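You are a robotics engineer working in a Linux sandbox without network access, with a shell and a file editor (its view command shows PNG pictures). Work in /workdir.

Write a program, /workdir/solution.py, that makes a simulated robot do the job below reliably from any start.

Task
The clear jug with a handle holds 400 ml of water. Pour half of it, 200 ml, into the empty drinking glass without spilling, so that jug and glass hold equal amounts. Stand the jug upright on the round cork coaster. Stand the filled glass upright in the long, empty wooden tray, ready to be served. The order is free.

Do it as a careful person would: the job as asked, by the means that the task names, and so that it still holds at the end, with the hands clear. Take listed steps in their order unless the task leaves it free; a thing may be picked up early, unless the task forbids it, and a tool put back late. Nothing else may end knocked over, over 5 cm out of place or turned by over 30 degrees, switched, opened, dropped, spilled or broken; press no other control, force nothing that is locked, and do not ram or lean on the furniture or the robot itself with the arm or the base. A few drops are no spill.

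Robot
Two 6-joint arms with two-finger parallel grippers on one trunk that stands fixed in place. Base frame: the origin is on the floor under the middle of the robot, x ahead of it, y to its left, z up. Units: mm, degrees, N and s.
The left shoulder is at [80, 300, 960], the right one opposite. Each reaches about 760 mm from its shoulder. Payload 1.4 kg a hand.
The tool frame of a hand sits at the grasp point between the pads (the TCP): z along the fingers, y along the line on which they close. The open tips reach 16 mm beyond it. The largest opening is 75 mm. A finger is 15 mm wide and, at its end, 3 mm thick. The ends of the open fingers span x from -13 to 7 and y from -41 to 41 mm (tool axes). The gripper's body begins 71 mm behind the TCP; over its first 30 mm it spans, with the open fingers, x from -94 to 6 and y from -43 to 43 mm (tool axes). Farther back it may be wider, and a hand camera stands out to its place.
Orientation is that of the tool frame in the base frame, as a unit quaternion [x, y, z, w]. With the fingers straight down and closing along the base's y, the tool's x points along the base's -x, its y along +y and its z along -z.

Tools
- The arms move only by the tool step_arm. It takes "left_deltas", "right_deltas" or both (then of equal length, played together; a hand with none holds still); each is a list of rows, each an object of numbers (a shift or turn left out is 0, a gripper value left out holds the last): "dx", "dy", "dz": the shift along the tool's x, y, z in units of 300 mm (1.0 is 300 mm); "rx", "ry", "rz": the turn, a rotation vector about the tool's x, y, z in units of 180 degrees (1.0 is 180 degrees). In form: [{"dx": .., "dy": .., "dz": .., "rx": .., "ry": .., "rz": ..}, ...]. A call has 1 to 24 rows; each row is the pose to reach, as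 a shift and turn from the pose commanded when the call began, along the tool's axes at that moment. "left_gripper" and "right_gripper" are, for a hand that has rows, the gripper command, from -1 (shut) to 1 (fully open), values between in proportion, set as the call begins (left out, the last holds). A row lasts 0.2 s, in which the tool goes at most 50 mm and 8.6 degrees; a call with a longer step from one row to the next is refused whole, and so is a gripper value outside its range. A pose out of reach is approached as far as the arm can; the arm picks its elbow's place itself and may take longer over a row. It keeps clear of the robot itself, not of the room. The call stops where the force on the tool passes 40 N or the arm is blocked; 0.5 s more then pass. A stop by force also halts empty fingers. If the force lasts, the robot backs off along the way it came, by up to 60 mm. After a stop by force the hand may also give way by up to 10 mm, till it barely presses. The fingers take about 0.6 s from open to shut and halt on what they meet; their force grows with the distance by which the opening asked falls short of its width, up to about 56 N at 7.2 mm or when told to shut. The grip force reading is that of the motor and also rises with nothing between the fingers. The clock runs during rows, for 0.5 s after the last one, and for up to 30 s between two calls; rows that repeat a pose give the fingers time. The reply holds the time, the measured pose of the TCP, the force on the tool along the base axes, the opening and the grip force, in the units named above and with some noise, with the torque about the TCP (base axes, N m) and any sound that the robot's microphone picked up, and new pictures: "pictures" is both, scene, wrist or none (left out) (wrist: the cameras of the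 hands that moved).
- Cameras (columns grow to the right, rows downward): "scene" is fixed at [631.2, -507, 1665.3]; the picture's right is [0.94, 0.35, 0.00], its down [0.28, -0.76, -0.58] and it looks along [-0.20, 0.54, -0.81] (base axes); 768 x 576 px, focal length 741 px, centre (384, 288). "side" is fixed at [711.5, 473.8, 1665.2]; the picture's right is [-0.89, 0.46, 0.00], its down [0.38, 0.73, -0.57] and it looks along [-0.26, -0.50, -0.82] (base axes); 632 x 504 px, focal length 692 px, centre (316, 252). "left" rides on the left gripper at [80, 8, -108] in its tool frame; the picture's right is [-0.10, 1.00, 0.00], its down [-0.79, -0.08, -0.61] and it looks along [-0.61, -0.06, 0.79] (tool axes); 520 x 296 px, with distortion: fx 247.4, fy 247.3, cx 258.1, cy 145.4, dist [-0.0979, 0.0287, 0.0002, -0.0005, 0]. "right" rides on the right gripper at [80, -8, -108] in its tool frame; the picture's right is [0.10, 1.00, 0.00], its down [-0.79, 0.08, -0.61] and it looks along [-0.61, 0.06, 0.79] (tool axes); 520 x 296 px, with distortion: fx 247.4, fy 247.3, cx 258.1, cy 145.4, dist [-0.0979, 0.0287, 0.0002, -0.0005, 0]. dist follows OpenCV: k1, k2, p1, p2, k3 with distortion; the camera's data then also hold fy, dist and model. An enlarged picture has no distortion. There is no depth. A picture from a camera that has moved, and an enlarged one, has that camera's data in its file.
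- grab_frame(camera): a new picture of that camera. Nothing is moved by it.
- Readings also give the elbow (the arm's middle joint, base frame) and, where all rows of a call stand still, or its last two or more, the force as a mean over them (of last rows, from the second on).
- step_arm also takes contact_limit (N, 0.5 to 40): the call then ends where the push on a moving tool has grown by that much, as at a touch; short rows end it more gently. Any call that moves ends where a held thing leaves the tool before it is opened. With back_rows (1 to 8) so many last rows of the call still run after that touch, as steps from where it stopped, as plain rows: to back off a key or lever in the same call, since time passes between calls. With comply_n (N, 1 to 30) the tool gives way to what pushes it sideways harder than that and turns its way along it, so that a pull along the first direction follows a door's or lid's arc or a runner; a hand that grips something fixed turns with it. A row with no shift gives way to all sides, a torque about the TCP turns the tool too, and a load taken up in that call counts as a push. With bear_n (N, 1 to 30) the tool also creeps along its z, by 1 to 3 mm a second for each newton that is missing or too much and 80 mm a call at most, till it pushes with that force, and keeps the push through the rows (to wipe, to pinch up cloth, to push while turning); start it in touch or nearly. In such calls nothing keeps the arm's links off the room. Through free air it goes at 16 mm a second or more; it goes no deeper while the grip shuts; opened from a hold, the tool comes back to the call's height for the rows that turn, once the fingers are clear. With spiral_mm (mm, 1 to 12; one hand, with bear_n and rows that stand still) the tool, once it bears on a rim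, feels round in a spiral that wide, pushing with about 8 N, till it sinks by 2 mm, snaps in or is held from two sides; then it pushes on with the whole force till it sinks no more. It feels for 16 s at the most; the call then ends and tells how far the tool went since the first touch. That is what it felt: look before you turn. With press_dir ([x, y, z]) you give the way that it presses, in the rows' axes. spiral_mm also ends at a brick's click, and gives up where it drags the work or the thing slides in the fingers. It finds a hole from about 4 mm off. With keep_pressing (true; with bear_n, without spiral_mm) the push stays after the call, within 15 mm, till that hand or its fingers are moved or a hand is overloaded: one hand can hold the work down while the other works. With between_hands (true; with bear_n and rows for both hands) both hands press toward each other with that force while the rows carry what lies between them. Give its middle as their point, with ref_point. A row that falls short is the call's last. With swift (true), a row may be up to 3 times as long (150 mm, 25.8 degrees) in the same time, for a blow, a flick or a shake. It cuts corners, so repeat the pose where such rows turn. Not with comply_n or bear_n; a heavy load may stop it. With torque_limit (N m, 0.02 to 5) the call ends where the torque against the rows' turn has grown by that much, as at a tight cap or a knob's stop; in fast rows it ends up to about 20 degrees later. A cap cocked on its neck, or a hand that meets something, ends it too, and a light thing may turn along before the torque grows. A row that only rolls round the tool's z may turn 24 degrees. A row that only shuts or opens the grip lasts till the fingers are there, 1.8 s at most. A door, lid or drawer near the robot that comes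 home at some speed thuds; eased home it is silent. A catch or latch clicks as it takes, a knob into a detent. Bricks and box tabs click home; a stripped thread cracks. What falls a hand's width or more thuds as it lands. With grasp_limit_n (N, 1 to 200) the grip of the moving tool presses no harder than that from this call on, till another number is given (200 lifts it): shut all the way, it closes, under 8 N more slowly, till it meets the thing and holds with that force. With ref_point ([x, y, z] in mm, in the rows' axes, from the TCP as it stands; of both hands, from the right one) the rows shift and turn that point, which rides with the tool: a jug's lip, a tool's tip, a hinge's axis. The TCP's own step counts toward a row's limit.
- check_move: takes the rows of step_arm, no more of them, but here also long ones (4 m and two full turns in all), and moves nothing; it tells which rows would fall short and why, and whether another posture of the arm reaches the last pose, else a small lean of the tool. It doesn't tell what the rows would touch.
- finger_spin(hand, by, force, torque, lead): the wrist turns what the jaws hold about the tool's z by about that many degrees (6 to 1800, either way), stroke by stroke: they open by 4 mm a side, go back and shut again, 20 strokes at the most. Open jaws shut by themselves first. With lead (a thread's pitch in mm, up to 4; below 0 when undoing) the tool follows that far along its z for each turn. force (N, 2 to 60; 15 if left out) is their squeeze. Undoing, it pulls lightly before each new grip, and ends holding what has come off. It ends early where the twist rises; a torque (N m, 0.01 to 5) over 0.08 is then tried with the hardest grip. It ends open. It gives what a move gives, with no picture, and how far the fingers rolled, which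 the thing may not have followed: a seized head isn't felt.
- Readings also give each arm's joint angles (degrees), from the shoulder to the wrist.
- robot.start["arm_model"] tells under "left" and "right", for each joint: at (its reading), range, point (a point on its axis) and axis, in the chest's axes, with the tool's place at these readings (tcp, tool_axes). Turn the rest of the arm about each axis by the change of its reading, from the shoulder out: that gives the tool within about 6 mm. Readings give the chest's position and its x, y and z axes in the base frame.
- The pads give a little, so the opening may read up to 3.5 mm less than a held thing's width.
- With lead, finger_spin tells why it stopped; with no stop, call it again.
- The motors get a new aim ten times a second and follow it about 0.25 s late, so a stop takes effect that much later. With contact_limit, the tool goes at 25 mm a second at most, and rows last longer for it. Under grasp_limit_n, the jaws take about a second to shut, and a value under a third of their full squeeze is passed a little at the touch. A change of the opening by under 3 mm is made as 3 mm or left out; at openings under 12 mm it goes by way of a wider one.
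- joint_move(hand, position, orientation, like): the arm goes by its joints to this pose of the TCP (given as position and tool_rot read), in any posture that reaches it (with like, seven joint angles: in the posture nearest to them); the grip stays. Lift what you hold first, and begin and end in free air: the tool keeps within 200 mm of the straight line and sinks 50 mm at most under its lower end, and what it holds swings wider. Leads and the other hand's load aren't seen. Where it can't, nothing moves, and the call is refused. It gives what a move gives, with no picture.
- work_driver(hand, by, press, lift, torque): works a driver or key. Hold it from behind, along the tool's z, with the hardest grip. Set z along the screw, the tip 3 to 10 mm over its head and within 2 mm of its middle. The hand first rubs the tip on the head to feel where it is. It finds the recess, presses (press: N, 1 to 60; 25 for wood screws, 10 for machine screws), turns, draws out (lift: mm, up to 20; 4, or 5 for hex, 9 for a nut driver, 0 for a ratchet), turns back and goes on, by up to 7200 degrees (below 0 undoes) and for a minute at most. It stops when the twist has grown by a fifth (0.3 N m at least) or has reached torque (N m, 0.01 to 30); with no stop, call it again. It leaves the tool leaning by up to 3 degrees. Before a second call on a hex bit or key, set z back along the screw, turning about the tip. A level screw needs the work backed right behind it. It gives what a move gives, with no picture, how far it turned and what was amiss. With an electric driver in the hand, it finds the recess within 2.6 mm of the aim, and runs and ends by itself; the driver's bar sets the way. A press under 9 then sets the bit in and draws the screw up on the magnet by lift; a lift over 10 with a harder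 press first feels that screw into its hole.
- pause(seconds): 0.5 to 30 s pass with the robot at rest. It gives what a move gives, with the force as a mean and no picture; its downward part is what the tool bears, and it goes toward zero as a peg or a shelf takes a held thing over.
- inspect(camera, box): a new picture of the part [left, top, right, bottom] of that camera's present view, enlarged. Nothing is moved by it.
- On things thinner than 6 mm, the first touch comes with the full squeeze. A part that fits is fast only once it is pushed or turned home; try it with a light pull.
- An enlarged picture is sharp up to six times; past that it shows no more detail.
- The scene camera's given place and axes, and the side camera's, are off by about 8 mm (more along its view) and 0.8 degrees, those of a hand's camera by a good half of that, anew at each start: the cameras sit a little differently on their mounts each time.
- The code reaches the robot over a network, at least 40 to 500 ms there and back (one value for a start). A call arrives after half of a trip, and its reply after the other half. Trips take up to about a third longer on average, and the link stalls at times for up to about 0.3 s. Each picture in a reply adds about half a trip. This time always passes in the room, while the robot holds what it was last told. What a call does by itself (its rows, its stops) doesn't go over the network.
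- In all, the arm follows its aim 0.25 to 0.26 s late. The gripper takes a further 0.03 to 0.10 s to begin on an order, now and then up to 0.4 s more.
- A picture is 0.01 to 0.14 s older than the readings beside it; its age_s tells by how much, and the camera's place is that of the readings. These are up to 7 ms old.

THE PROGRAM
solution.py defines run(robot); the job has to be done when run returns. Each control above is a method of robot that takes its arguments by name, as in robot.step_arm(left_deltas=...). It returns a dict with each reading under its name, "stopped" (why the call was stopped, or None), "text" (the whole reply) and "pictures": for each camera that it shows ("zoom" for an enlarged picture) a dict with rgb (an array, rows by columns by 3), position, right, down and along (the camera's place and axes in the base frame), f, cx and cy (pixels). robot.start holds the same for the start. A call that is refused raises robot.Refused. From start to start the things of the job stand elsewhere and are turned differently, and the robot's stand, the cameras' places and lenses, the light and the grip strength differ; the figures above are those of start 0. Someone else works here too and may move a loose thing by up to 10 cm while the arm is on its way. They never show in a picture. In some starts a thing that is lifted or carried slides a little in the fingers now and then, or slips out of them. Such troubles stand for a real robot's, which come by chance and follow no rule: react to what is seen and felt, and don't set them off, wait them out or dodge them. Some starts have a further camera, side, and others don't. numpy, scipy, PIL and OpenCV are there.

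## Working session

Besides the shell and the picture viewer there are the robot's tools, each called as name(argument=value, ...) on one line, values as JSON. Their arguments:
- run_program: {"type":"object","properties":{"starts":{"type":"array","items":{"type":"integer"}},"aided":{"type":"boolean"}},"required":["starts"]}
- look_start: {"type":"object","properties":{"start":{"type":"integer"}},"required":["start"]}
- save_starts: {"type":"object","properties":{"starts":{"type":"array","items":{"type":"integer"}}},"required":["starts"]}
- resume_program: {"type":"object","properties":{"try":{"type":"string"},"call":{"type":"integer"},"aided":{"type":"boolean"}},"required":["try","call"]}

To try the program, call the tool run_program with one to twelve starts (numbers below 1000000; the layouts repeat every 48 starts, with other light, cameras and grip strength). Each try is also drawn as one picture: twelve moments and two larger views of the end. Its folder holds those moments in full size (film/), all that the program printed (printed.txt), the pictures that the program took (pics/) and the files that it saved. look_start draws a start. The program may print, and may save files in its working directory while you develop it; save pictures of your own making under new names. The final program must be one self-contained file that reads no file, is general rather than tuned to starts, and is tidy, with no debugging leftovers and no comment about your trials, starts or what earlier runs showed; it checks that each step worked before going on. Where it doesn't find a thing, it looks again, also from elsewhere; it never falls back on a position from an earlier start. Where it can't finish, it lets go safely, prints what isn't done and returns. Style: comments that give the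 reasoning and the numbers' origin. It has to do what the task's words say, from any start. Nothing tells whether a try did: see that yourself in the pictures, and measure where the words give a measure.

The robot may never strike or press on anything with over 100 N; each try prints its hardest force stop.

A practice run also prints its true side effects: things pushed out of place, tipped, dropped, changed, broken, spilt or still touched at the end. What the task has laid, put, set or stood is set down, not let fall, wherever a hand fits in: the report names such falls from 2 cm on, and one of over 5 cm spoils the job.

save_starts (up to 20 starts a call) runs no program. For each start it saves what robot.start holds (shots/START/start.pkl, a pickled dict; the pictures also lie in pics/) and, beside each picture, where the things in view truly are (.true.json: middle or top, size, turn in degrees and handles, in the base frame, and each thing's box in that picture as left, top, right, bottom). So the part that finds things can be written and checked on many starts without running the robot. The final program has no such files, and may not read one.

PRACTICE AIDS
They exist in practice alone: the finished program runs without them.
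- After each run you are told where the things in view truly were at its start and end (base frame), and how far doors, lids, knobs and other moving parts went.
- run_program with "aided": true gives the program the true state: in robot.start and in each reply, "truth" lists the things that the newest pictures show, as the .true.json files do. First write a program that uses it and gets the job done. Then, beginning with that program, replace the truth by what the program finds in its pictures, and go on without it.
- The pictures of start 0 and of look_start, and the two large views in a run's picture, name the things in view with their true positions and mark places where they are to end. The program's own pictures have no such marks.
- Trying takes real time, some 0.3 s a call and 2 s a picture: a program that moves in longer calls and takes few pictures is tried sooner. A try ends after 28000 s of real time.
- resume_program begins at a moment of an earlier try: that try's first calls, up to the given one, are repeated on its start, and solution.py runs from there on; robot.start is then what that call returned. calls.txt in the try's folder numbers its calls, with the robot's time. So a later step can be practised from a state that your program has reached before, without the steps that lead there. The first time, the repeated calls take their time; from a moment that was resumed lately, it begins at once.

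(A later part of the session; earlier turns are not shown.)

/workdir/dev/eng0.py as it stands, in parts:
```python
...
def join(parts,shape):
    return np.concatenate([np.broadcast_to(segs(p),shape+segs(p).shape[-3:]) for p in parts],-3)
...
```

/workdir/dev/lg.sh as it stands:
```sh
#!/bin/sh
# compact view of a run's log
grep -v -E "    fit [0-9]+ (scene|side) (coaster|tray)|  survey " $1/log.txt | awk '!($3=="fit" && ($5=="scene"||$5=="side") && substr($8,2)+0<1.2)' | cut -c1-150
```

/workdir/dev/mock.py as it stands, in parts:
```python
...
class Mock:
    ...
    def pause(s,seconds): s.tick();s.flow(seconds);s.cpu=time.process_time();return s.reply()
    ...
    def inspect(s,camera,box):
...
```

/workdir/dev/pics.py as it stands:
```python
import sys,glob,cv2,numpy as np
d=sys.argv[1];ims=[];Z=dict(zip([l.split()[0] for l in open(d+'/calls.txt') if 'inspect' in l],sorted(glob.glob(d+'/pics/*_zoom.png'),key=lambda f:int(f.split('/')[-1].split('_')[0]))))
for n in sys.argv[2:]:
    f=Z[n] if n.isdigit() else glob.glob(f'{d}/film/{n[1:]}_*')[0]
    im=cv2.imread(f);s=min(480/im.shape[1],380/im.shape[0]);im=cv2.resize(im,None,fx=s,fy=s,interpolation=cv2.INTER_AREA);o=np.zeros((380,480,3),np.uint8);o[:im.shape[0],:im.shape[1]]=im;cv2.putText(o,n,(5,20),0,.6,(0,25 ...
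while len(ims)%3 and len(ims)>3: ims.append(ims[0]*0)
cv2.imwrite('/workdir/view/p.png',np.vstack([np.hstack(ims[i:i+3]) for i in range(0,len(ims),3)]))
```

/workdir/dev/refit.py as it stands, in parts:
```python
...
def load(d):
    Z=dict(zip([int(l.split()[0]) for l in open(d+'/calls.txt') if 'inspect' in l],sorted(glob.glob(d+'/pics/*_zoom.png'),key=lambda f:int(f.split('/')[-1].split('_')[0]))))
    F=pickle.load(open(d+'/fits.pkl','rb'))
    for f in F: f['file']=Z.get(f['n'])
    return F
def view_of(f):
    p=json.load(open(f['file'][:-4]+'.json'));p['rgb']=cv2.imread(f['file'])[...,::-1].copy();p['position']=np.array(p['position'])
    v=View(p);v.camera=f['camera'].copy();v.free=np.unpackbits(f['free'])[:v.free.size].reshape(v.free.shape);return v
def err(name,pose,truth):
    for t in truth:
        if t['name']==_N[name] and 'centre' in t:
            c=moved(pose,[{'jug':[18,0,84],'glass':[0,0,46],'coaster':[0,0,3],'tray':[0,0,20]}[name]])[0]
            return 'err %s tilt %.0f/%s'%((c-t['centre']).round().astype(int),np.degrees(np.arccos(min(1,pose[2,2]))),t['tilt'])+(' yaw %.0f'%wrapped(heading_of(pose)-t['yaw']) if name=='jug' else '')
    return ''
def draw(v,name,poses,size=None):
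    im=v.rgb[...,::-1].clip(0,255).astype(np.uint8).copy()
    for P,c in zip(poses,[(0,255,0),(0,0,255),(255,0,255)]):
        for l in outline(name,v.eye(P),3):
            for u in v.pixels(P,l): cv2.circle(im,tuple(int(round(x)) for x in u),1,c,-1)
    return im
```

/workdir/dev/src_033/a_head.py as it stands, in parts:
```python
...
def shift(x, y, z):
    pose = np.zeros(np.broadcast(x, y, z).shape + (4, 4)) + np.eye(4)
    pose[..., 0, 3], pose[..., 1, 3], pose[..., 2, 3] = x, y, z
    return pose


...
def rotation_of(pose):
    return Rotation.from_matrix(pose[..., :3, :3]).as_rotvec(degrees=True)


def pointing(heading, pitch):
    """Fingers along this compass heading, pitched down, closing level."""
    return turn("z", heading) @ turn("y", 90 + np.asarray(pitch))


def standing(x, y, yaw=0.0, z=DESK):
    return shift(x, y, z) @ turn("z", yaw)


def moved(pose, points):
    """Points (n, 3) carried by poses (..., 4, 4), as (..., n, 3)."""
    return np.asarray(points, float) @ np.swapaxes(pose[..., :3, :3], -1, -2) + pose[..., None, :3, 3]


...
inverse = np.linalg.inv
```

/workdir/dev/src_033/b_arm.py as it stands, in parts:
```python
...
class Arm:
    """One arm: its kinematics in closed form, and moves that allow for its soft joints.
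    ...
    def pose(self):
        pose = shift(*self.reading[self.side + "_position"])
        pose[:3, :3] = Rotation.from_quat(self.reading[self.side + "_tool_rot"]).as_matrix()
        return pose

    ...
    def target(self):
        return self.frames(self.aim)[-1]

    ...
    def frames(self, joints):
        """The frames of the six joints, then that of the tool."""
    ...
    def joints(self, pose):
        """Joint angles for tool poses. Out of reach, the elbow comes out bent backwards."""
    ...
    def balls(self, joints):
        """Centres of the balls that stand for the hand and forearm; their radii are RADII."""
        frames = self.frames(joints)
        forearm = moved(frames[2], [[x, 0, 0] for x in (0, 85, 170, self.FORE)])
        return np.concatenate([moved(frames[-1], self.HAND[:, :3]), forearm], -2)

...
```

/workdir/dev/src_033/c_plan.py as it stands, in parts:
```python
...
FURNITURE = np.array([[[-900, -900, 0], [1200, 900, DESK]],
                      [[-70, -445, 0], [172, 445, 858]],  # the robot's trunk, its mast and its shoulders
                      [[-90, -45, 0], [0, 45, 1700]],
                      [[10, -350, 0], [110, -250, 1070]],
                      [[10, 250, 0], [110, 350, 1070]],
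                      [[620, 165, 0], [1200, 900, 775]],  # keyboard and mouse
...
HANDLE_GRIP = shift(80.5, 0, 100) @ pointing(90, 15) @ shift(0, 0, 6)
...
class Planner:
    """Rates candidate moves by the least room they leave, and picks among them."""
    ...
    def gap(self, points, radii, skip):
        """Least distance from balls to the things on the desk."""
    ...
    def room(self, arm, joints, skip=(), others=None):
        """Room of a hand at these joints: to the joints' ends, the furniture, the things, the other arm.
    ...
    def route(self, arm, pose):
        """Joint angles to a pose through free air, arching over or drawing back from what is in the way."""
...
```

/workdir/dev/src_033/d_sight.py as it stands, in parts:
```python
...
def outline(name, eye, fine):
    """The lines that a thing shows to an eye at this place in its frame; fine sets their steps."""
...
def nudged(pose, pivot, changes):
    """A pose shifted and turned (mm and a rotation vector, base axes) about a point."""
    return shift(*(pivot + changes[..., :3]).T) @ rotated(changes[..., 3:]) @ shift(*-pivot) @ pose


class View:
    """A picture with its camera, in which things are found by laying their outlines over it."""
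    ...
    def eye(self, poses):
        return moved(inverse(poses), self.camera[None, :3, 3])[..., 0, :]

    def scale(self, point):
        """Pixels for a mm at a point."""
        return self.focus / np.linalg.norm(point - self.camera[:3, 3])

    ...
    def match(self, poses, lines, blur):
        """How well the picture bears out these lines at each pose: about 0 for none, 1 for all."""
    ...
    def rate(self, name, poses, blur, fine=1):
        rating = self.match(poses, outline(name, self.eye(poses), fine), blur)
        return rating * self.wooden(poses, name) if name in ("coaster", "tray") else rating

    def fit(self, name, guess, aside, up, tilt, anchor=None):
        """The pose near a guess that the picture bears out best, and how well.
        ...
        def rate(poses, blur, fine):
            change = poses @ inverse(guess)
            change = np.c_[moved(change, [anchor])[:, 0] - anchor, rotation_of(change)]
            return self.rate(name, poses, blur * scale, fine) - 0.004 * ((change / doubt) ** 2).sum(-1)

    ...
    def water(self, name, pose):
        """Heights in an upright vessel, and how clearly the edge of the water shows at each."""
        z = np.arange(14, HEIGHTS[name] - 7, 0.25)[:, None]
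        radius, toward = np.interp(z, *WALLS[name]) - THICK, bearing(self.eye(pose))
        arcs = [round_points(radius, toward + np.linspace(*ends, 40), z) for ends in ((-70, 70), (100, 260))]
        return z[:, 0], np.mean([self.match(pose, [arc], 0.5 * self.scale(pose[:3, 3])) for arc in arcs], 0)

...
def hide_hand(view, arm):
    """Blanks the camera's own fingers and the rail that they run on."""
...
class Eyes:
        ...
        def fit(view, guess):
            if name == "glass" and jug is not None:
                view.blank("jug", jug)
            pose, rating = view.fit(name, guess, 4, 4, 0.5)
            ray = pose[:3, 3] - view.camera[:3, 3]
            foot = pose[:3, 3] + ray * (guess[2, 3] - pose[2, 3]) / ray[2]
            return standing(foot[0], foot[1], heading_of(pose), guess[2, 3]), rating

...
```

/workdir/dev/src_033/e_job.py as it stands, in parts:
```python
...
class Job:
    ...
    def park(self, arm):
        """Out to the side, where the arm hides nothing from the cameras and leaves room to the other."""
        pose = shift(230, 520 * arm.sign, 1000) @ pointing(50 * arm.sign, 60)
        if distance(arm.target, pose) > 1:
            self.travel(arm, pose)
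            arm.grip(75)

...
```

```bash
cd /workdir; grep -E "^ +[0-9] |^ 1[0-6] " runs/033_start9/log.txt | grep "fit" | awk '{printf "%s %s %s %s %s %s %s| ", $4,$5,$6,$7,$(NF-5),$(NF-4),$(NF-3)}' | cut -c1-1800; python dev/pics.py runs/033_start9 7 8 22 42 43 65
```

```text
7 scene coaster 1.21 from guess [| 7 scene coaster 1.04 from guess [| 7 scene coaster 0.09 from guess [| 7 scene coaster 1.06 s0.8 from guess| 7 scene coaster 0.05 s0.8 from guess| 8 side coaster 0.40 s0.3 from guess| 8 side coaster 0.39 from guess [| 8 side coaster 0.34 s0.3 from guess| 8 side coaster 0.36 s0.3 from guess| 8 side coaster 0.34 s0.3 from guess| 8 side tray 1.14 s0.3 from guess| 8 side tray 0.80 s0.3 from guess| 8 side tray 1.14 s0.3 from guess| 8 side tray 1.04 from guess [| 8 side tray 0.43 s0.3 from guess| 7 scene jug 0.22 108 0] tilt| 7 scene jug 0.17 276 -1] tilt| 7 scene jug 0.16 209 -2] tilt| 7 scene jug 0.19 28 1] tilt| 7 scene jug 0.18 208 0] tilt| 9 scene jug 0.13 122 0] tilt| 10 scene jug 0.15 28 0] tilt| 11 scene jug 0.12 209 0] tilt| 8 side jug 0.56 4 -1] tilt| 8 side jug 0.33 208 2] tilt| 8 side jug 0.36 199 -2] tilt| 8 side jug 0.24 175 0] tilt| 8 side jug 0.26 157 2] tilt| 12 side jug 0.60 -27 -2] tilt| 7 scene glass 0.74 err [-2 -1| 7 scene glass 0.33 err [-56 64| 7 scene glass 0.28 [ 531 -197| 7 scene glass 0.23 [ -21 -307| 7 scene glass 0.23 [ 439 -268| 13 scene glass 0.61 err [-1 2| 8 side glass 0.24 [ 177 -264| 8 side glass 0.32 [ 349 -172| 8 side glass 0.31 err [288 57| 8 side glass 0.29 err [323 -71| 8 side glass 0.28 [ 380 -161| 14 side glass 0.13 [ 349 -170| 15 side glass 0.08 err [289 62| 16 side glass 0.12 err [324 -72| 
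```

View /workdir/view/p.png

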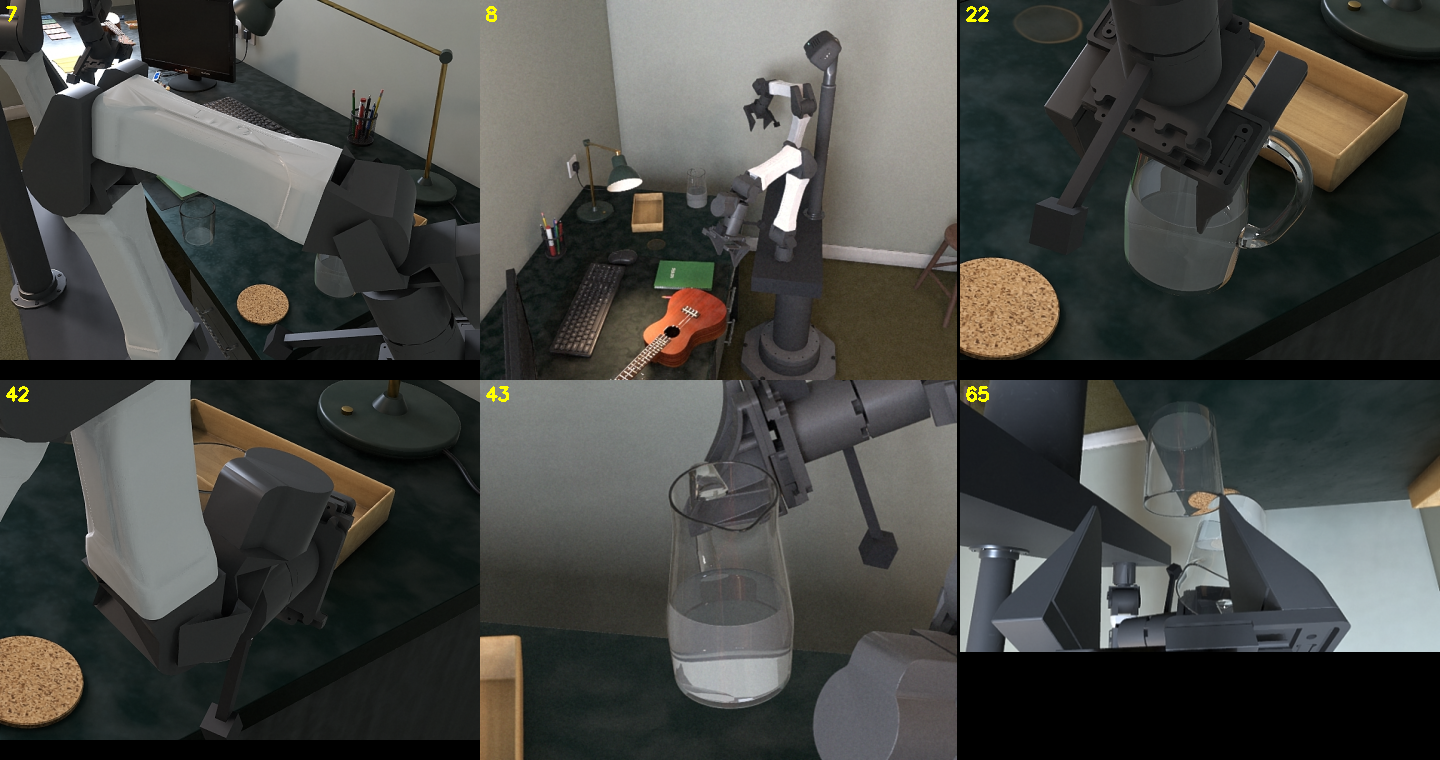

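```bash
cd /workdir; dev/lg.sh runs/033_start8 | awk '$1>=372 && $1<=386' | grep -v "    fit" | cut -c1-170; grep "off aim" runs/033_start8/log.txt | cut -c1-150 | head -8; grep -c . runs/033_start8/calls.txt; ls runs/033_start8; python dev/pics.py runs/033_start4 187 215 69 82 120 121; python - <<'EOF'
import pickle,glob,numpy as np
for s in range(36):
    try: p=pickle.load(open(f'/workdir/shots/{s}/start.pkl','rb'))['pictures']
    except Exception as e: continue
    print(s,*[(c,*np.round(p[c]['position']).astype(int).tolist()) for c in('scene','side') if c in p],end=' | ' if s%2==0 else '\n')
EOF
```

```text
375 416.5   sight foot [ 415. -193.  795.] tilt 9 slid [ 1.  1. -3.]
379 421.2   sight foot [ 431. -213.  787.] tilt 5 slid [ 1.  6. -2.]
380 426.1     off aim right [ -5.  -3. -21.] aim [-12.  68. 129. -41.  46.  -9.] order [-12.  67. 129. -42.  47.  -8.]
380 426.1 WITHDRAW
381 427.3     off aim right [ -7.  -2. -16.] aim [-12.  66. 129. -39.  45. -11.] order [-12.  66. 129. -39.  45. -11.]
382 428.8 !! right hand out of reach, approached as far as the arm can: row 1 (row 1: the arm can't take that pose from this posture; short by 0.0 mm 
384 430.8 TROUBLE the right arm stopped: it can't get there
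384 430.8 CLEAR
384 430.8 WITHDRAW
380 426.1     off aim right [ -5.  -3. -21.] aim [-12.  68. 129. -41.  46.  -9.] order [-12.  67. 129. -42.  47.  -8.]
381 427.3     off aim right [ -7.  -2. -16.] aim [-12.  66. 129. -39.  45. -11.] order [-12.  66. 129. -39.  45. -11.]
756 833.1     off aim right [ -1.  -3. -17.] aim [-13.  64. 116. -22.  63. -22.] order [-13.  63. 116. -23.  64. -22.]
757 834.4     off aim right [ -4.  -5. -16.] aim [-13.  62. 117. -22.  61. -24.] order [-13.  62. 117. -22.  61. -24.]
806
calls.txt
film
film.png
fits.pkl
log.txt
pics
printed.txt
solution.py
0 ('scene', 631, -507, 1665) ('side', 712, 474, 1665) | 1 ('scene', 894, -351, 1562) ('side', 943, 346, 1521)
2 ('scene', 839, -347, 1654) ('side', 428, 519, 1655) | 3 ('scene', 913, -500, 1578) ('side', 234, 600, 1578)
4 ('scene', 1009, -321, 1601) ('side', 828, 504, 1587) | 5 ('scene', 876, -472, 1558) ('side', 952, 499, 1465)
6 ('scene', 893, -621, 1412) ('side', 224, 135, 2165) | 7 ('scene', 939, -374, 1553) ('side', 823, 489, 1553)
8 ('scene', 849, -607, 1393) ('side', 417, -216, 1782) | 9 ('scene', -26, -640, 1421) ('side', 49, 1824, 2028)
10 ('scene', 1041, -477, 1410) ('side', 943, 517, 1472) | 11 ('scene', 455, -710, 1980) ('side', 872, 331, 1694)
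12 ('scene', 214, 440, 1660) ('side', 706, -719, 1663) | 13 ('scene', 913, -553, 1494) ('side', 728, 1019, 1564)
14 ('scene', 864, -519, 1501) ('side', 965, 396, 1516) | 15 ('scene', 783, -495, 1560) ('side', 819, 474, 1560)
16 ('scene', 809, 377, 1627) ('side', 794, -398, 1628) | 17 ('scene', 733, -566, 1543) ('side', 959, 511, 1436)
18 ('scene', 506, 639, 1599) ('side', 824, -534, 1573) | 19 ('scene', 305, -566, 1616) ('side', 842, 458, 1616)
20 ('scene', 761, -479, 1598) ('side', 890, 354, 1598) | 21 ('scene', 906, -460, 1551) ('side', 907, 439, 1552)
22 ('scene', 768, -404, 1686) ('side', 339, 488, 1686) | 23 ('scene', 922, 150, 1663) ('side', 507, 690, 1948)
24 ('scene', 953, -46, 1660) ('side', 261, 470, 1660) | 25 ('scene', 717, -707, 1493) ('side', 307, 72, 1853)
26 ('scene', 977, 274, 1700) ('side', 573, -774, 1976) | 27 ('scene', 434, -672, 1672) ('side', 941, -87, 1671)
28 ('scene', 1002, -549, 1475) ('side', 529, 201, 1839) | 29 ('scene', 871, -302, 1670) ('side', 860, 609, 1948)
30 ('scene', 985, 136, 1559) ('side', 440, 512, 1559) | 31 ('scene', 769, -739, 1604) ('side', 144, 462, 1603)
32 ('scene', 99, -74, 1779) ('side', 635, 55, 2167) | 33 ('scene', 898, -266, 1656) ('side', 900, 336, 1615)
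34 ('scene', 980, -388, 1528) ('side', 946, 576, 1366) | 35 ('scene', 703, -412, 1654) ('side', 862, 253, 1654)Traceback (most recent call last):
  File "/workdir/dev/pics.py", line 4, in <module>
    f=Z[n] if n.isdigit() else glob.glob(f'{d}/film/{n[1:]}_*')[0]
      ~^^^
KeyError: '69'
```

View /workdir/view/p.png

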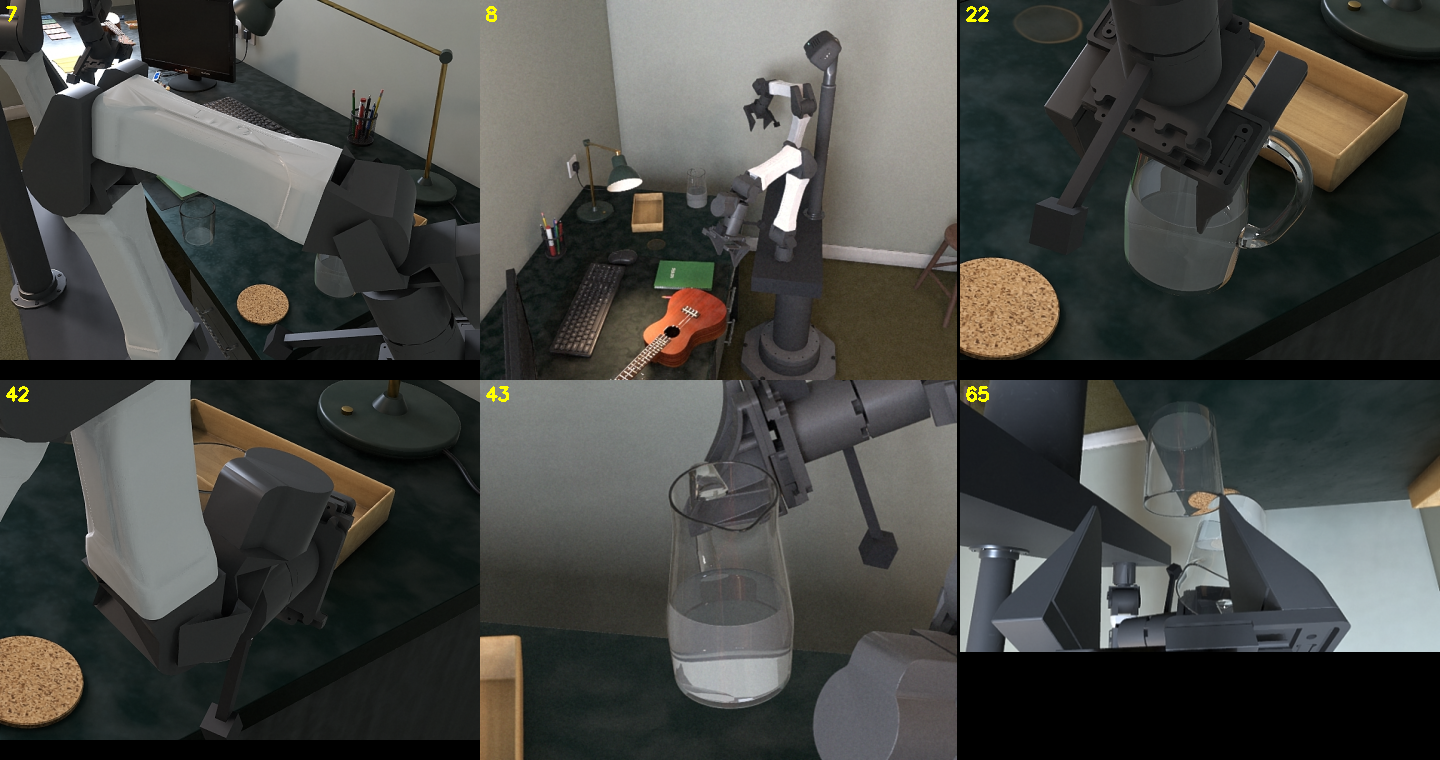

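```bash
cd /workdir; cat > solution.py <<'EOF'
import pickle
def run(robot):
    out=[robot.start]
    for cam,box in (("right",[0,0,520,296]),("right",[0,0,300,296]),("right",[220,0,520,296]),("scene",[0,0,768,576])):
        out.append(robot.inspect(camera=cam,box=box))
    out.append(robot.pause(seconds=0.5))
    pickle.dump(out,open("own.pkl","wb"))
    print(out[-1]["text"][:900])
EOF
```

```text
(no output)
```

resume_program(try="033_start2", call=150, aided=true)

```text
start 2: the program ran to its end; ended at 227 s after 5 calls; force stops 0; side effects: water jug tipped; water jug is still touched; picture: runs/034_start2/film.png
truly, at the start (base frame, mm): water jug middle [540.0, -184.0, 834.0], turned 28.0 degrees; tumbler middle [433.0, 23.0, 796.0], turned 120.0 degrees; coaster top [360.0, -156.0, 756.0], turned 60.0 degrees; string tray top [700.0, 49.0, 754.0], turned 109.0 degrees; practice notebook middle [470.0, 300.0, 758.0], turned -84.0 degrees; pencil middle [440.0, 415.0, 756.0], turned 7.0 degrees; coaster middle [360.0, -156.0, 753.0], turned 60.0 degrees; mahogany ukulele middle [477.0, 720.0, 789.0], turned -26.0 degrees; computer mouse middle [730.0, 245.0, 771.0], turned -80.0 degrees; desk pad middle [594.0, 604.0, 751.0], turned -90.0 degrees; desk lamp arm middle [677.0, 305.0, 1181.0], turned to 0.1 degrees (shut -25.0, open 30.0); string tray middle [700.0, 49.0, 770.0], turned 109.0 degrees; keyboard middle [755.0, 515.0, 765.0], turned -86.0 degrees
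truly, at the end (base frame, mm): water jug middle [406.0, -164.0, 862.0], turned -56.0 degrees; tumbler middle [404.0, 71.0, 796.0], turned 120.0 degrees; coaster top [362.0, -156.0, 756.0], turned 62.0 degrees; string tray top [700.0, 49.0, 754.0], turned 109.0 degrees; coaster middle [362.0, -156.0, 753.0], turned 62.0 degrees; mahogany ukulele middle [477.0, 720.0, 789.0], turned -26.0 degrees; pencil middle [440.0, 415.0, 756.0], turned 7.0 degrees; mahogany ukulele c string middle [476.0, 729.0, 818.0], slid to 0.0 (shut 0.0, open 3.0); mahogany ukulele e string middle [486.0, 724.0, 818.0], slid to 0.0 (shut 0.0, open 3.0); string tray middle [700.0, 49.0, 770.0], turned 109.0 degrees; practice notebook middle [470.0, 300.0, 758.0], turned -84.0 degrees; felt pick middle [351.0, 821.0, 754.0], turned -90.0 degrees; desk pad middle [594.0, 604.0, 751.0], turned -90.0 degrees
truly, parts that move: desk lamp arm turns from -25 (shut) to 30 (open) degrees: 0.1 at the start, 0.1 to 0.1 on the way, 0.1 at the end; mahogany ukulele c string slides from 0 (shut) to 3 (open) mm: 0 at the start, 0 to 0 on the way, 0 at the end; mahogany ukulele e string slides from 0 (shut) to 3 (open) mm: 0 at the start, 0 to 0 on the way, 0 at the end
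clock: 227.0
left_position: [230.7, 521.4, 1004.1]
left_tool_rot: [-0.405, 0.874, 0.114, 0.242]
left_wrist_force: [1.3, 0.7, 0.4]
left_mean force: [1.39, 1.28, 1.42]
left_ft_torque: [-0.04, 0.04, -0.06]
left_opening: 75.1
left_gripper_force: 0.0
left_joint angles: [-52.8, -17.2, 0.0, 116.3, 49.8, 88.7, -2.6]
left_elbow: [24.9, 253.8, 1212.0]
right_position: [443.6, -198.0, 895.3]
right_tool_rot: [-0.385, 0.679, 0.293, 0.552]
right_wrist_force: [-3.2, -0.4, -5.9]
right_mean force: [-3.52, 0.63, -6.58]
right_ft_torque: [-0.25, -0.36, -0.07]
right_opening: 14.6
right_gripper_force: 52.1
right_joint angles: [-5.0, 15.7, 0.0, 143.3, -43.2, 30.1, -24.3]
right_elbow: [150.9, -308.0, 1213.9]
chest position: [0.0, 0.1, 959.9]
chest axes: [[1.0, 0.0, -0.0001], [0.0, 1.0, 0.0], [0.0001, 0.0, 1.0]]
```

save_starts(starts=[48,49,50,57,60,96,105,153,201,1017,5001,20002])

```text
shots/48: start.pkl, pics/000_scene.true.json, pics/000_right.true.json, pics/000_left.true.json, pics/000_side.true.json
shots/49: start.pkl, pics/000_scene.true.json, pics/000_right.true.json, pics/000_left.true.json, pics/000_side.true.json
shots/50: start.pkl, pics/000_scene.true.json, pics/000_right.true.json, pics/000_left.true.json, pics/000_side.true.json
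shots/57: start.pkl, pics/000_scene.true.json, pics/000_right.true.json, pics/000_left.true.json, pics/000_side.true.json
shots/60: start.pkl, pics/000_scene.true.json, pics/000_right.true.json, pics/000_left.true.json, pics/000_side.true.json
shots/96: start.pkl, pics/000_scene.true.json, pics/000_right.true.json, pics/000_left.true.json, pics/000_side.true.json
shots/105: start.pkl, pics/000_scene.true.json, pics/000_right.true.json, pics/000_left.true.json, pics/000_side.true.json
shots/153: start.pkl, pics/000_scene.true.json, pics/000_right.true.json, pics/000_left.true.json, pics/000_side.true.json
shots/201: start.pkl, pics/000_scene.true.json, pics/000_right.true.json, pics/000_left.true.json, pics/000_side.true.json
shots/1017: start.pkl, pics/000_scene.true.json, pics/000_right.true.json, pics/000_left.true.json, pics/000_side.true.json
shots/5001: start.pkl, pics/000_scene.true.json, pics/000_right.true.json, pics/000_left.true.json, pics/000_side.true.json
shots/20002: start.pkl, pics/000_scene.true.json, pics/000_right.true.json, pics/000_left.true.json, pics/000_side.true.json
```

```bash
cd /workdir; python - <<'EOF'
import pickle,numpy as np
for s in (0,48,96,1,49,2,50,12,60,9,57,105,153,201,1017,5001,20002):
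    p=pickle.load(open(f'/workdir/shots/{s}/start.pkl','rb'))['pictures']
    print(s,s%48,*[(c,*np.round(p[c]['position']).astype(int).tolist(),round(p[c]['f']),p[c]['rgb'].shape[1]) for c in('scene','side') if c in p])
EOF
python dev/pics.py runs/034_start2 $(grep inspect runs/034_start2/calls.txt | tail -4 | awk '{print $1}' | head -3) 2>&1 | tail -1; ls runs/034_start2/pics | tail -8; python - <<'EOF'
import pickle,cv2,numpy as np
o=pickle.load(open('/workdir/runs/034_start2/own.pkl','rb'))
ims=[r['pictures']['zoom']['rgb'][...,::-1] for r in o[1:4]];print([i.shape for i in ims])
cv2.imwrite('/workdir/view/p.png',np.hstack([cv2.copyMakeBorder(i,0,520-i.shape[0],0,4,0) for i in ims])[:max(i.shape[0] for i in ims)])
EOF
```

```text
0 0 ('scene', 631, -507, 1665, 741, 768) ('side', 712, 474, 1665, 692, 632)
48 0 ('scene', 872, -408, 1631, 697, 768) ('side', 995, 213, 1637, 512, 632)
96 0 ('scene', 611, -528, 1654, 755, 768) ('side', 782, 547, 1577, 692, 632)
1 1 ('scene', 894, -351, 1562, 567, 768) ('side', 943, 346, 1521, 582, 632)
49 1 ('scene', 894, -457, 1484, 604, 768) ('side', 198, 147, 1785, 574, 632)
2 2 ('scene', 839, -347, 1654, 581, 768) ('side', 428, 519, 1655, 692, 632)
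50 2 ('scene', 792, -426, 1634, 618, 768) ('side', 719, 474, 1635, 692, 632)
12 12 ('scene', 214, 440, 1660, 633, 768) ('side', 706, -719, 1663, 692, 632)
60 12 ('scene', 230, -703, 1680, 579, 768) ('side', 211, 453, 1648, 557, 632)
9 9 ('scene', -26, -640, 1421, 721, 768) ('side', 49, 1824, 2028, 692, 632)
57 9 ('scene', 884, -489, 1543, 530, 768) ('side', 786, 374, 1684, 666, 632)
105 9 ('scene', 630, 255, 1796, 773, 768) ('side', 63, -22, 1795, 553, 632)
153 9 ('scene', 804, -321, 1702, 497, 768) ('side', 724, 399, 1703, 643, 632)
201 9 ('scene', 835, 497, 1570, 791, 768) ('side', 905, -434, 1570, 452, 632)
1017 9 ('scene', 920, 568, 1947, 791, 768) ('side', 924, -187, 1672, 431, 632)
5001 9 ('scene', 883, 435, 1586, 778, 768) ('side', 839, -479, 1585, 462, 632)
20002 34 ('scene', 751, -462, 1617, 668, 768) ('side', 229, 466, 1617, 597, 632)
KeyError: '151'
180_zoom.json
180_zoom.png
181_zoom.json
181_zoom.png
182_zoom.json
182_zoom.png
183_zoom.json
183_zoom.png
[(295, 520, 3), (295, 520, 3), (295, 520, 3)]
```

View /workdir/view/p.png

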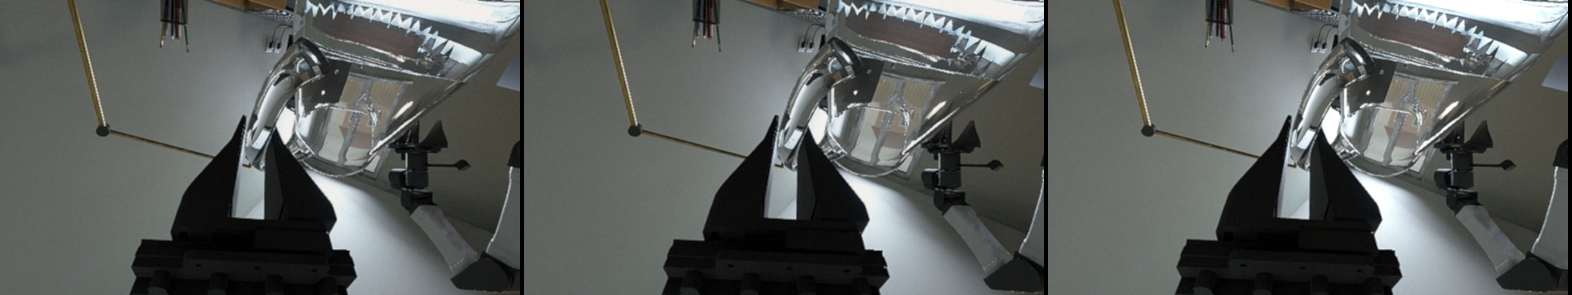

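```bash
cd /workdir; cat > dev/wide1.py <<'EOF'
exec(open('/workdir/dev/refit.py').read())
import time
o=pickle.load(open('runs/034_start2/own.pkl','rb'))
class R: start=pickle.load(open('shots/2/start.pkl','rb'))
arm=Arm(R,'right');arm.reading=o[0]
v=View(o[1]['pictures']['zoom'],arm.pose[:3,:3]@np.array([4.5,.4,-8.8]));hide_hand(v,arm)
F=load('runs/033_start2');views=[('own',v,arm.pose,o[1]['truth'])]
for n in (138,144,145,151,152,129):
    f=[f for f in F if f['n']==n and f['name']=='jug'][0];views.append((f['cam']+str(n),view_of(f),f['guess']@HANDLE_GRIP,f['truth']))
for name,v,hand,truth in views:
    t=time.time();J=hand@inverse(HANDLE_GRIP);R_=np.random.default_rng(0)
    N=20000
    P=nudged(J,hand[:3,3],np.c_[R_.standard_normal((N,3))*7,(R_.standard_normal((N,3))*[25,12,20])@J[:3,:3].T])
    sc=v.scale(moved(J,[[0,0,84]])[0]);r=v.rate('jug',P,4*sc);t1=time.time()-t;fits=[]
    for _ in range(8):
        k=r.argmax();near=np.linalg.norm(rotation_of(inverse(P[k])@P),axis=1)<12;r[near]=-1
        fits.append(v.fit('jug',P[k],5,5,4,hand[:3,3]))
    print(name,'%.1f %.1fs'%(t1,time.time()-t),' | '.join('%.2f %s'%(b,rotation_of(inverse(J)@p).round().astype(int)) for p,b in fits))
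    p,b=max(fits,key=lambda f:f[1]);print('    ',err('jug',p,truth),(inverse(p)@hand)[:3,3])
EOF
python dev/wide1.py
```

```text
own 0.2 1.8s 0.33 [-35 -15 -26] | 0.19 [ -2   5 -28] | 0.29 [-35 -19 -29] | 0.29 [-36 -18 -25] | 0.24 [-32 -19 -33] | 0.20 [-33   6  29] | 0.17 [  7   8 -32] | 0.16 [-10   4 -23]
     err [ 4 15 -3] tilt 36/38 yaw -10 [86.4 -5.9 92.9]
left138 0.2 1.6s 0.28 [-18   9  29] | 0.34 [-32 -21 -28] | 0.37 [-22 -37   2] | 0.24 [-16   2  13] | 0.33 [-15 -27   9] | 0.37 [-21 -29 -16] | 0.32 [-2 29 17] | 0.35 [-6 28 -1]
     err [-24 -22 -26] tilt 79/62 yaw 25 [ 93.3  -1.9 108.9]
scene144 0.2 1.9s 0.45 [-31 -22 -29] | 0.46 [-31 -21 -31] | 0.42 [-31 -21 -27] | 0.25 [-21 -37 -21] | 0.33 [-32 -19 -23] | 0.42 [-31 -21 -27] | 0.21 [-25 -37 -14] | 0.39 [-31 -21 -27]
     err [ -3  12 -25] tilt 60/62 yaw 1 [ 94.7  20.2 100.7]
side145 0.2 1.7s 0.53 [-30 -20 -26] | 0.54 [-30 -20 -26] | 0.37 [-26 -29 -27] | 0.25 [ 22  18 -29] | 0.44 [-31 -20 -27] | 0.43 [-30 -20 -27] | 0.49 [-30 -21 -27] | 0.48 [-30 -21 -27]
     err [ 8 -1 -4] tilt 61/61 yaw 4 [75.9 -2.7 92.9]
scene151 0.2 1.8s 0.44 [-29 -23 -39] | 0.29 [-26   0 -32] | 0.48 [-30 -21 -28] | 0.29 [ 78 -15  24] | 0.46 [-31 -22 -28] | 0.22 [-25   3 -19] | 0.30 [76 -9 14] | 0.20 [77  2  1]
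     err [ -1   7 -15] tilt 36/38 yaw -13 [ 83.6  -0.4 101.7]
side152 0.2 1.7s 0.52 [-30 -25 -38] | 0.56 [-32 -22 -27] | 0.56 [-32 -21 -29] | 0.46 [-29 -25 -39] | 0.40 [-40 -12 -27] | 0.55 [-32 -21 -24] | 0.29 [-47  -2 -22] | 0.55 [-32 -21 -24]
     err [  4 -13 -19] tilt 37/38 yaw -14 [ 67.9  -0.1 115.2]
scene129 0.2 1.6s 0.44 [-2  4 -2] | 0.31 [ 76 -18  17] | 0.37 [-2  2 -2] | 0.38 [-2  4 -2] | 0.32 [ -2   4 -14] | 0.39 [-2  4 -2] | 0.28 [ 75 -19  18] | 0.22 [ 78 -10  10]
     err [ -3   6 -10] tilt 4/2 yaw 0 [ 86.    6.8 104.4]
```

```bash
cd /workdir; python - <<'EOF'
exec(open('dev/refit.py').read())
ims=[]
for d,sel in (('4',lambda f:f['n'] in(187,215)),('7',lambda f:f['cam']=='left' and f['n']>200),('0',lambda f:f['cam']=='left' and f['n']>190)):
    for f in [f for f in load('runs/033_start'+d) if f['name']=='glass' and sel(f)][:2]:
        v=view_of(f);P=f['pose'];sc=v.scale(P[:3,3])
        print(d,f['n'],'%.2f'%f['rating'],[round(float(v.match(P,[l],0.7*sc)),2) for l in outline('glass',v.eye(P),2)],'water',[(z[c.argmax()],round(float(c.max()),2)) for z,c in [v.water('glass',P)]])
        ims.append(draw(v,'glass',[P]))
cv2.imwrite('view/p.png',np.vstack([np.hstack(ims[0::2]),np.hstack(ims[1::2])]))
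EOF
```

```text
4 187 0.33 [0.75, 0.02, 0.0, 0.24, 0.5] water [(64.5, 0.46)]
4 215 0.29 [0.69, 0.0, 0.0, 0.29, 0.35] water [(64.5, 0.58)]
7 209 0.62 [0.54, 0.41, 0.46, 1.14, 1.03] water [(65.75, 0.77)]
7 215 0.32 [0.62, -0.0, 0.0, 0.29, 0.56] water [(65.75, 0.48)]
0 194 0.68 [0.68, 0.41, 0.57, 1.0, 1.09] water [(64.0, 0.85)]
0 200 0.29 [0.81, 0.0, 0.0, 0.15, 0.27] water [(68.75, 0.37)]
```

View /workdir/view/p.png

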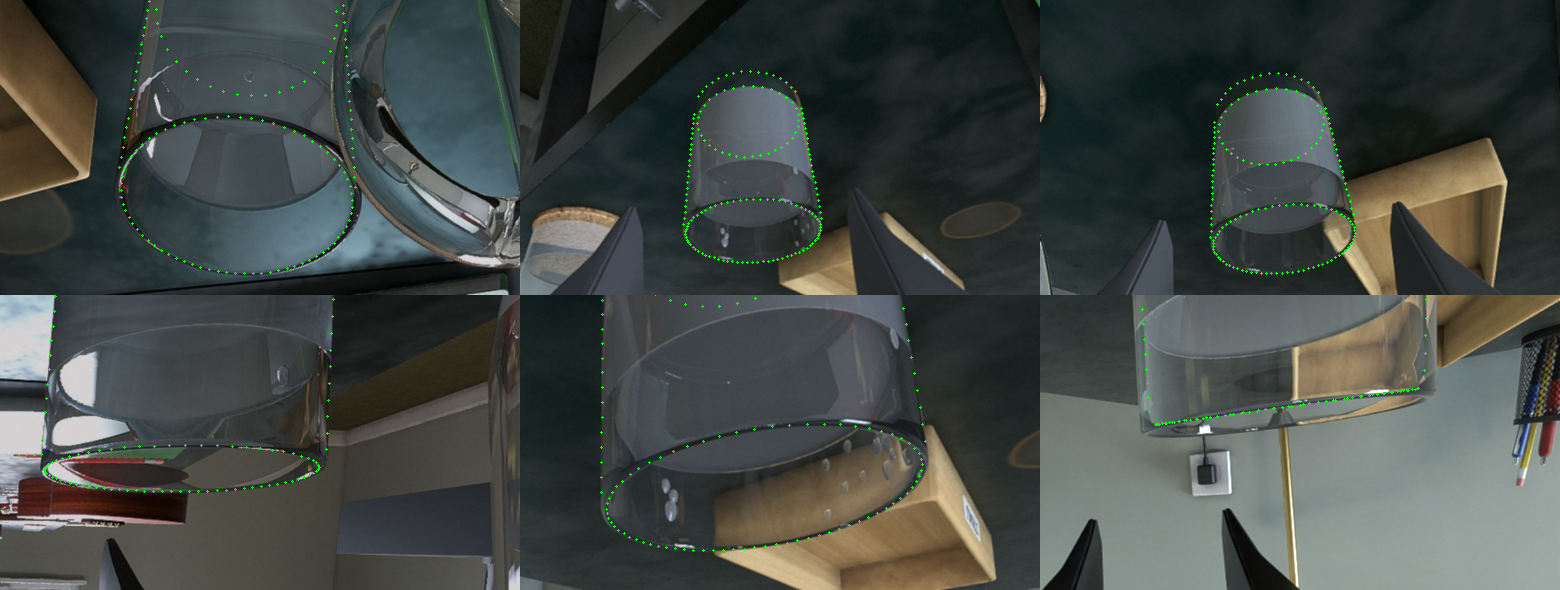

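```bash
cd /workdir; cat dev/off.py; python - <<'EOF'
exec(open('dev/refit.py').read())
class R: start=pickle.load(open('shots/0/start.pkl','rb'))
L,Rr=Arm(R,'left'),Arm(R,'right')
P={'coaster':standing(347,-26),'tray':standing(710,123,-10),'jug':standing(352,-38,-8,756),'glass':standing(657,112,0,754)}
pl=Planner([L,Rr],P);park=lambda a:shift(230,520*a.sign,1000)@pointing(50*a.sign,60)
Rr.aim=Rr.joints(park(Rr));L.aim=L.joints(shift(5,-3,14+63)@L.frames(np.array([-26.,34,59,13,23,-11]))[-1])
print(L.aim,L.target[:3,3],pl.room(L,L.aim),L.joints(park(L)))
r=L.aim+np.linspace(0,1,11)[:,None]*(L.joints(park(L))-L.aim);print(pl.room(L,r));b=L.balls(r);print(pl.gap(b,Arm.RADII,()),[(np.linalg.norm(b-b.clip(*box),axis=-1)-Arm.RADII).min(-1).round() for box in FURNITURE[[0,1,3,4,6]]])
try: print(pl.room(L,pl.route(L,park(L))).min())
except Trouble as t: print(t)
EOF
```

```text
import sys,pickle,json,time;sys.path.insert(0,'dev')
for f in('a_head','b_arm','c_plan'): exec(open(f'/workdir/src/{f}.py').read())
def layout(s):
    T={};d=pickle.load(open(f'/workdir/shots/{s}/start.pkl','rb'))
    for c in d['pictures']:
        for t in json.load(open(f'/workdir/shots/{s}/pics/000_{c}.true.json'))['things']:
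            if 'centre' in t or t['name'] not in T: T[t['name']]=t
    P={}
    for k,n in(('jug','water jug'),('glass','tumbler'),('coaster','coaster'),('tray','string tray')):
        c=T[n].get('centre',T[n].get('top'));P[k]=standing(c[0],c[1],T[n]['yaw'] if k!='glass' else 0)
    P['jug']=P['jug']@shift(-17.5,0,0)
    return d,P
def PARK(a): return shift(230,520*a.sign,1000)@pointing(50*a.sign,60)
def setup(s):
    d,P=layout(s)
    class R: start=d
    L,A=Arm(R,'left'),Arm(R,'right')
    for a in(L,A): a.aim=a.joints(PARK(a))
    return L,A,Planner([L,A],P)
np.set_printoptions(legacy='1.25')
def play(s,P2=None):
    L,A,pl=setup(s);P=pl.places;t=time.time();out=[];rs=[]
    if P2: P2(P)
    def go(arm,pose):
        r=pl.route(arm,pose);rs.append(int(pl.room(arm,r).min()));arm.aim=r[-1]
    def take(h):
        go(h.arm,pl.viewpoint(h.arm,h.name,bearing((P[h.name]@h.grip)[:3,2])));go(h.arm,h.outside(P[h.name]@h.grip));h.arm.aim=h.arm.joints(P[h.name]@h.grip)
    def deliver(h,start,liking=None):
        sc,room,end,way=pl.landing(h,start,*pl.goals(h),liking);P[h.name]=end;o=h.outside(end@h.grip)
        h.arm.aim=h.arm.joints(shift(0,0,90)@o@turn('y',15) if h.by_handle else shift(0,0,15)@o);go(h.arm,PARK(h.arm))
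        return 'r%d lift%d sw%d'%(room,way[-1][2,3]-750,wrapped(heading_of(end)-heading_of(start)))
    try:
        for k in range(3):
            H=Hold(A,'jug',0.72,HANDLE_GRIP,P['jug'],True);h=pl.standing_room(H,P['jug']);out.append('h%d'%h)
            if h>0.8*GOOD: break
            lk=pl.handle_liking(H);hd=pl.pinch('jug',0.72,[A],lk);take(hd);out.append('[p%d %s]'%(np.degrees(np.arcsin(-hd.grip[2,2])).round(),deliver(hd,P['jug'],lk)))
        take(H);A.aim=A.joints(shift(0,0,30)@P['jug']@H.grip);hd,fl,_=pl.pour(H);R=pouring(P['glass'],hd,READY,fl,0);A.aim=A.joints(R@H.grip);del P['jug']
        out.append('pour %d %d r%d'%(hd,fl-750,pl.loaded(H,pouring(P['glass'],hd,POURING_TILTS,fl,0)).min()))
        go(L,pl.watch(L,H,pouring(P['glass'],hd,np.array([40,60,84]),fl,0)));go(L,PARK(L));H.mass=.52;out.append('back '+deliver(H,R))
        g=pl.pinch('glass',.42,[L,A]);take(g);out.append('serve %s p%d %s'%(g.arm.side[0],np.degrees(np.arcsin(-g.grip[2,2])).round(),deliver(g,P['glass'])))
        out.append(str((inverse(P['tray'])@P['glass'])[:2,3].round().astype(int)))
    except Trouble as e: out.append('TROUBLE '+str(e))
    return ' '.join(out)+' routes %s t%.0f'%(sorted(rs)[:3],time.time()-t)
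if __name__=='__main__':
  for s in range(36): print(s,play(s))
[-26.1  38.9  49.7  27.1  23.  -11. ] [649.5  75.7 901.8] 2.928614691132836 [ 52.7 106.6 102.6  64.   -1.4   2.4]
[  2.9 -33.9 -43.2 -38.  -38.  -17.9  31.5  48.8  45.1  41.4  37.7]
[ 44.6  61.2  99.7 166.9 221.3 274.8 327.3 375.7 418.5 442.  434.7] [array([120., 149., 176., 194., 209., 220., 229., 235., 238., 237., 234.]), array([231., 250., 266., 280., 265., 238., 212., 190., 177., 172., 160.]), array([427., 461., 490., 514., 530., 540., 542., 536., 523., 501., 474.]), array([118., 113., 110., 105., 100.,  97.,  98., 101., 102.,  84.,  49.]), array([  3., -34., -43., -38., -38., -18.,  31.,  87., 146., 201., 251.])]
2.928614691132836
```

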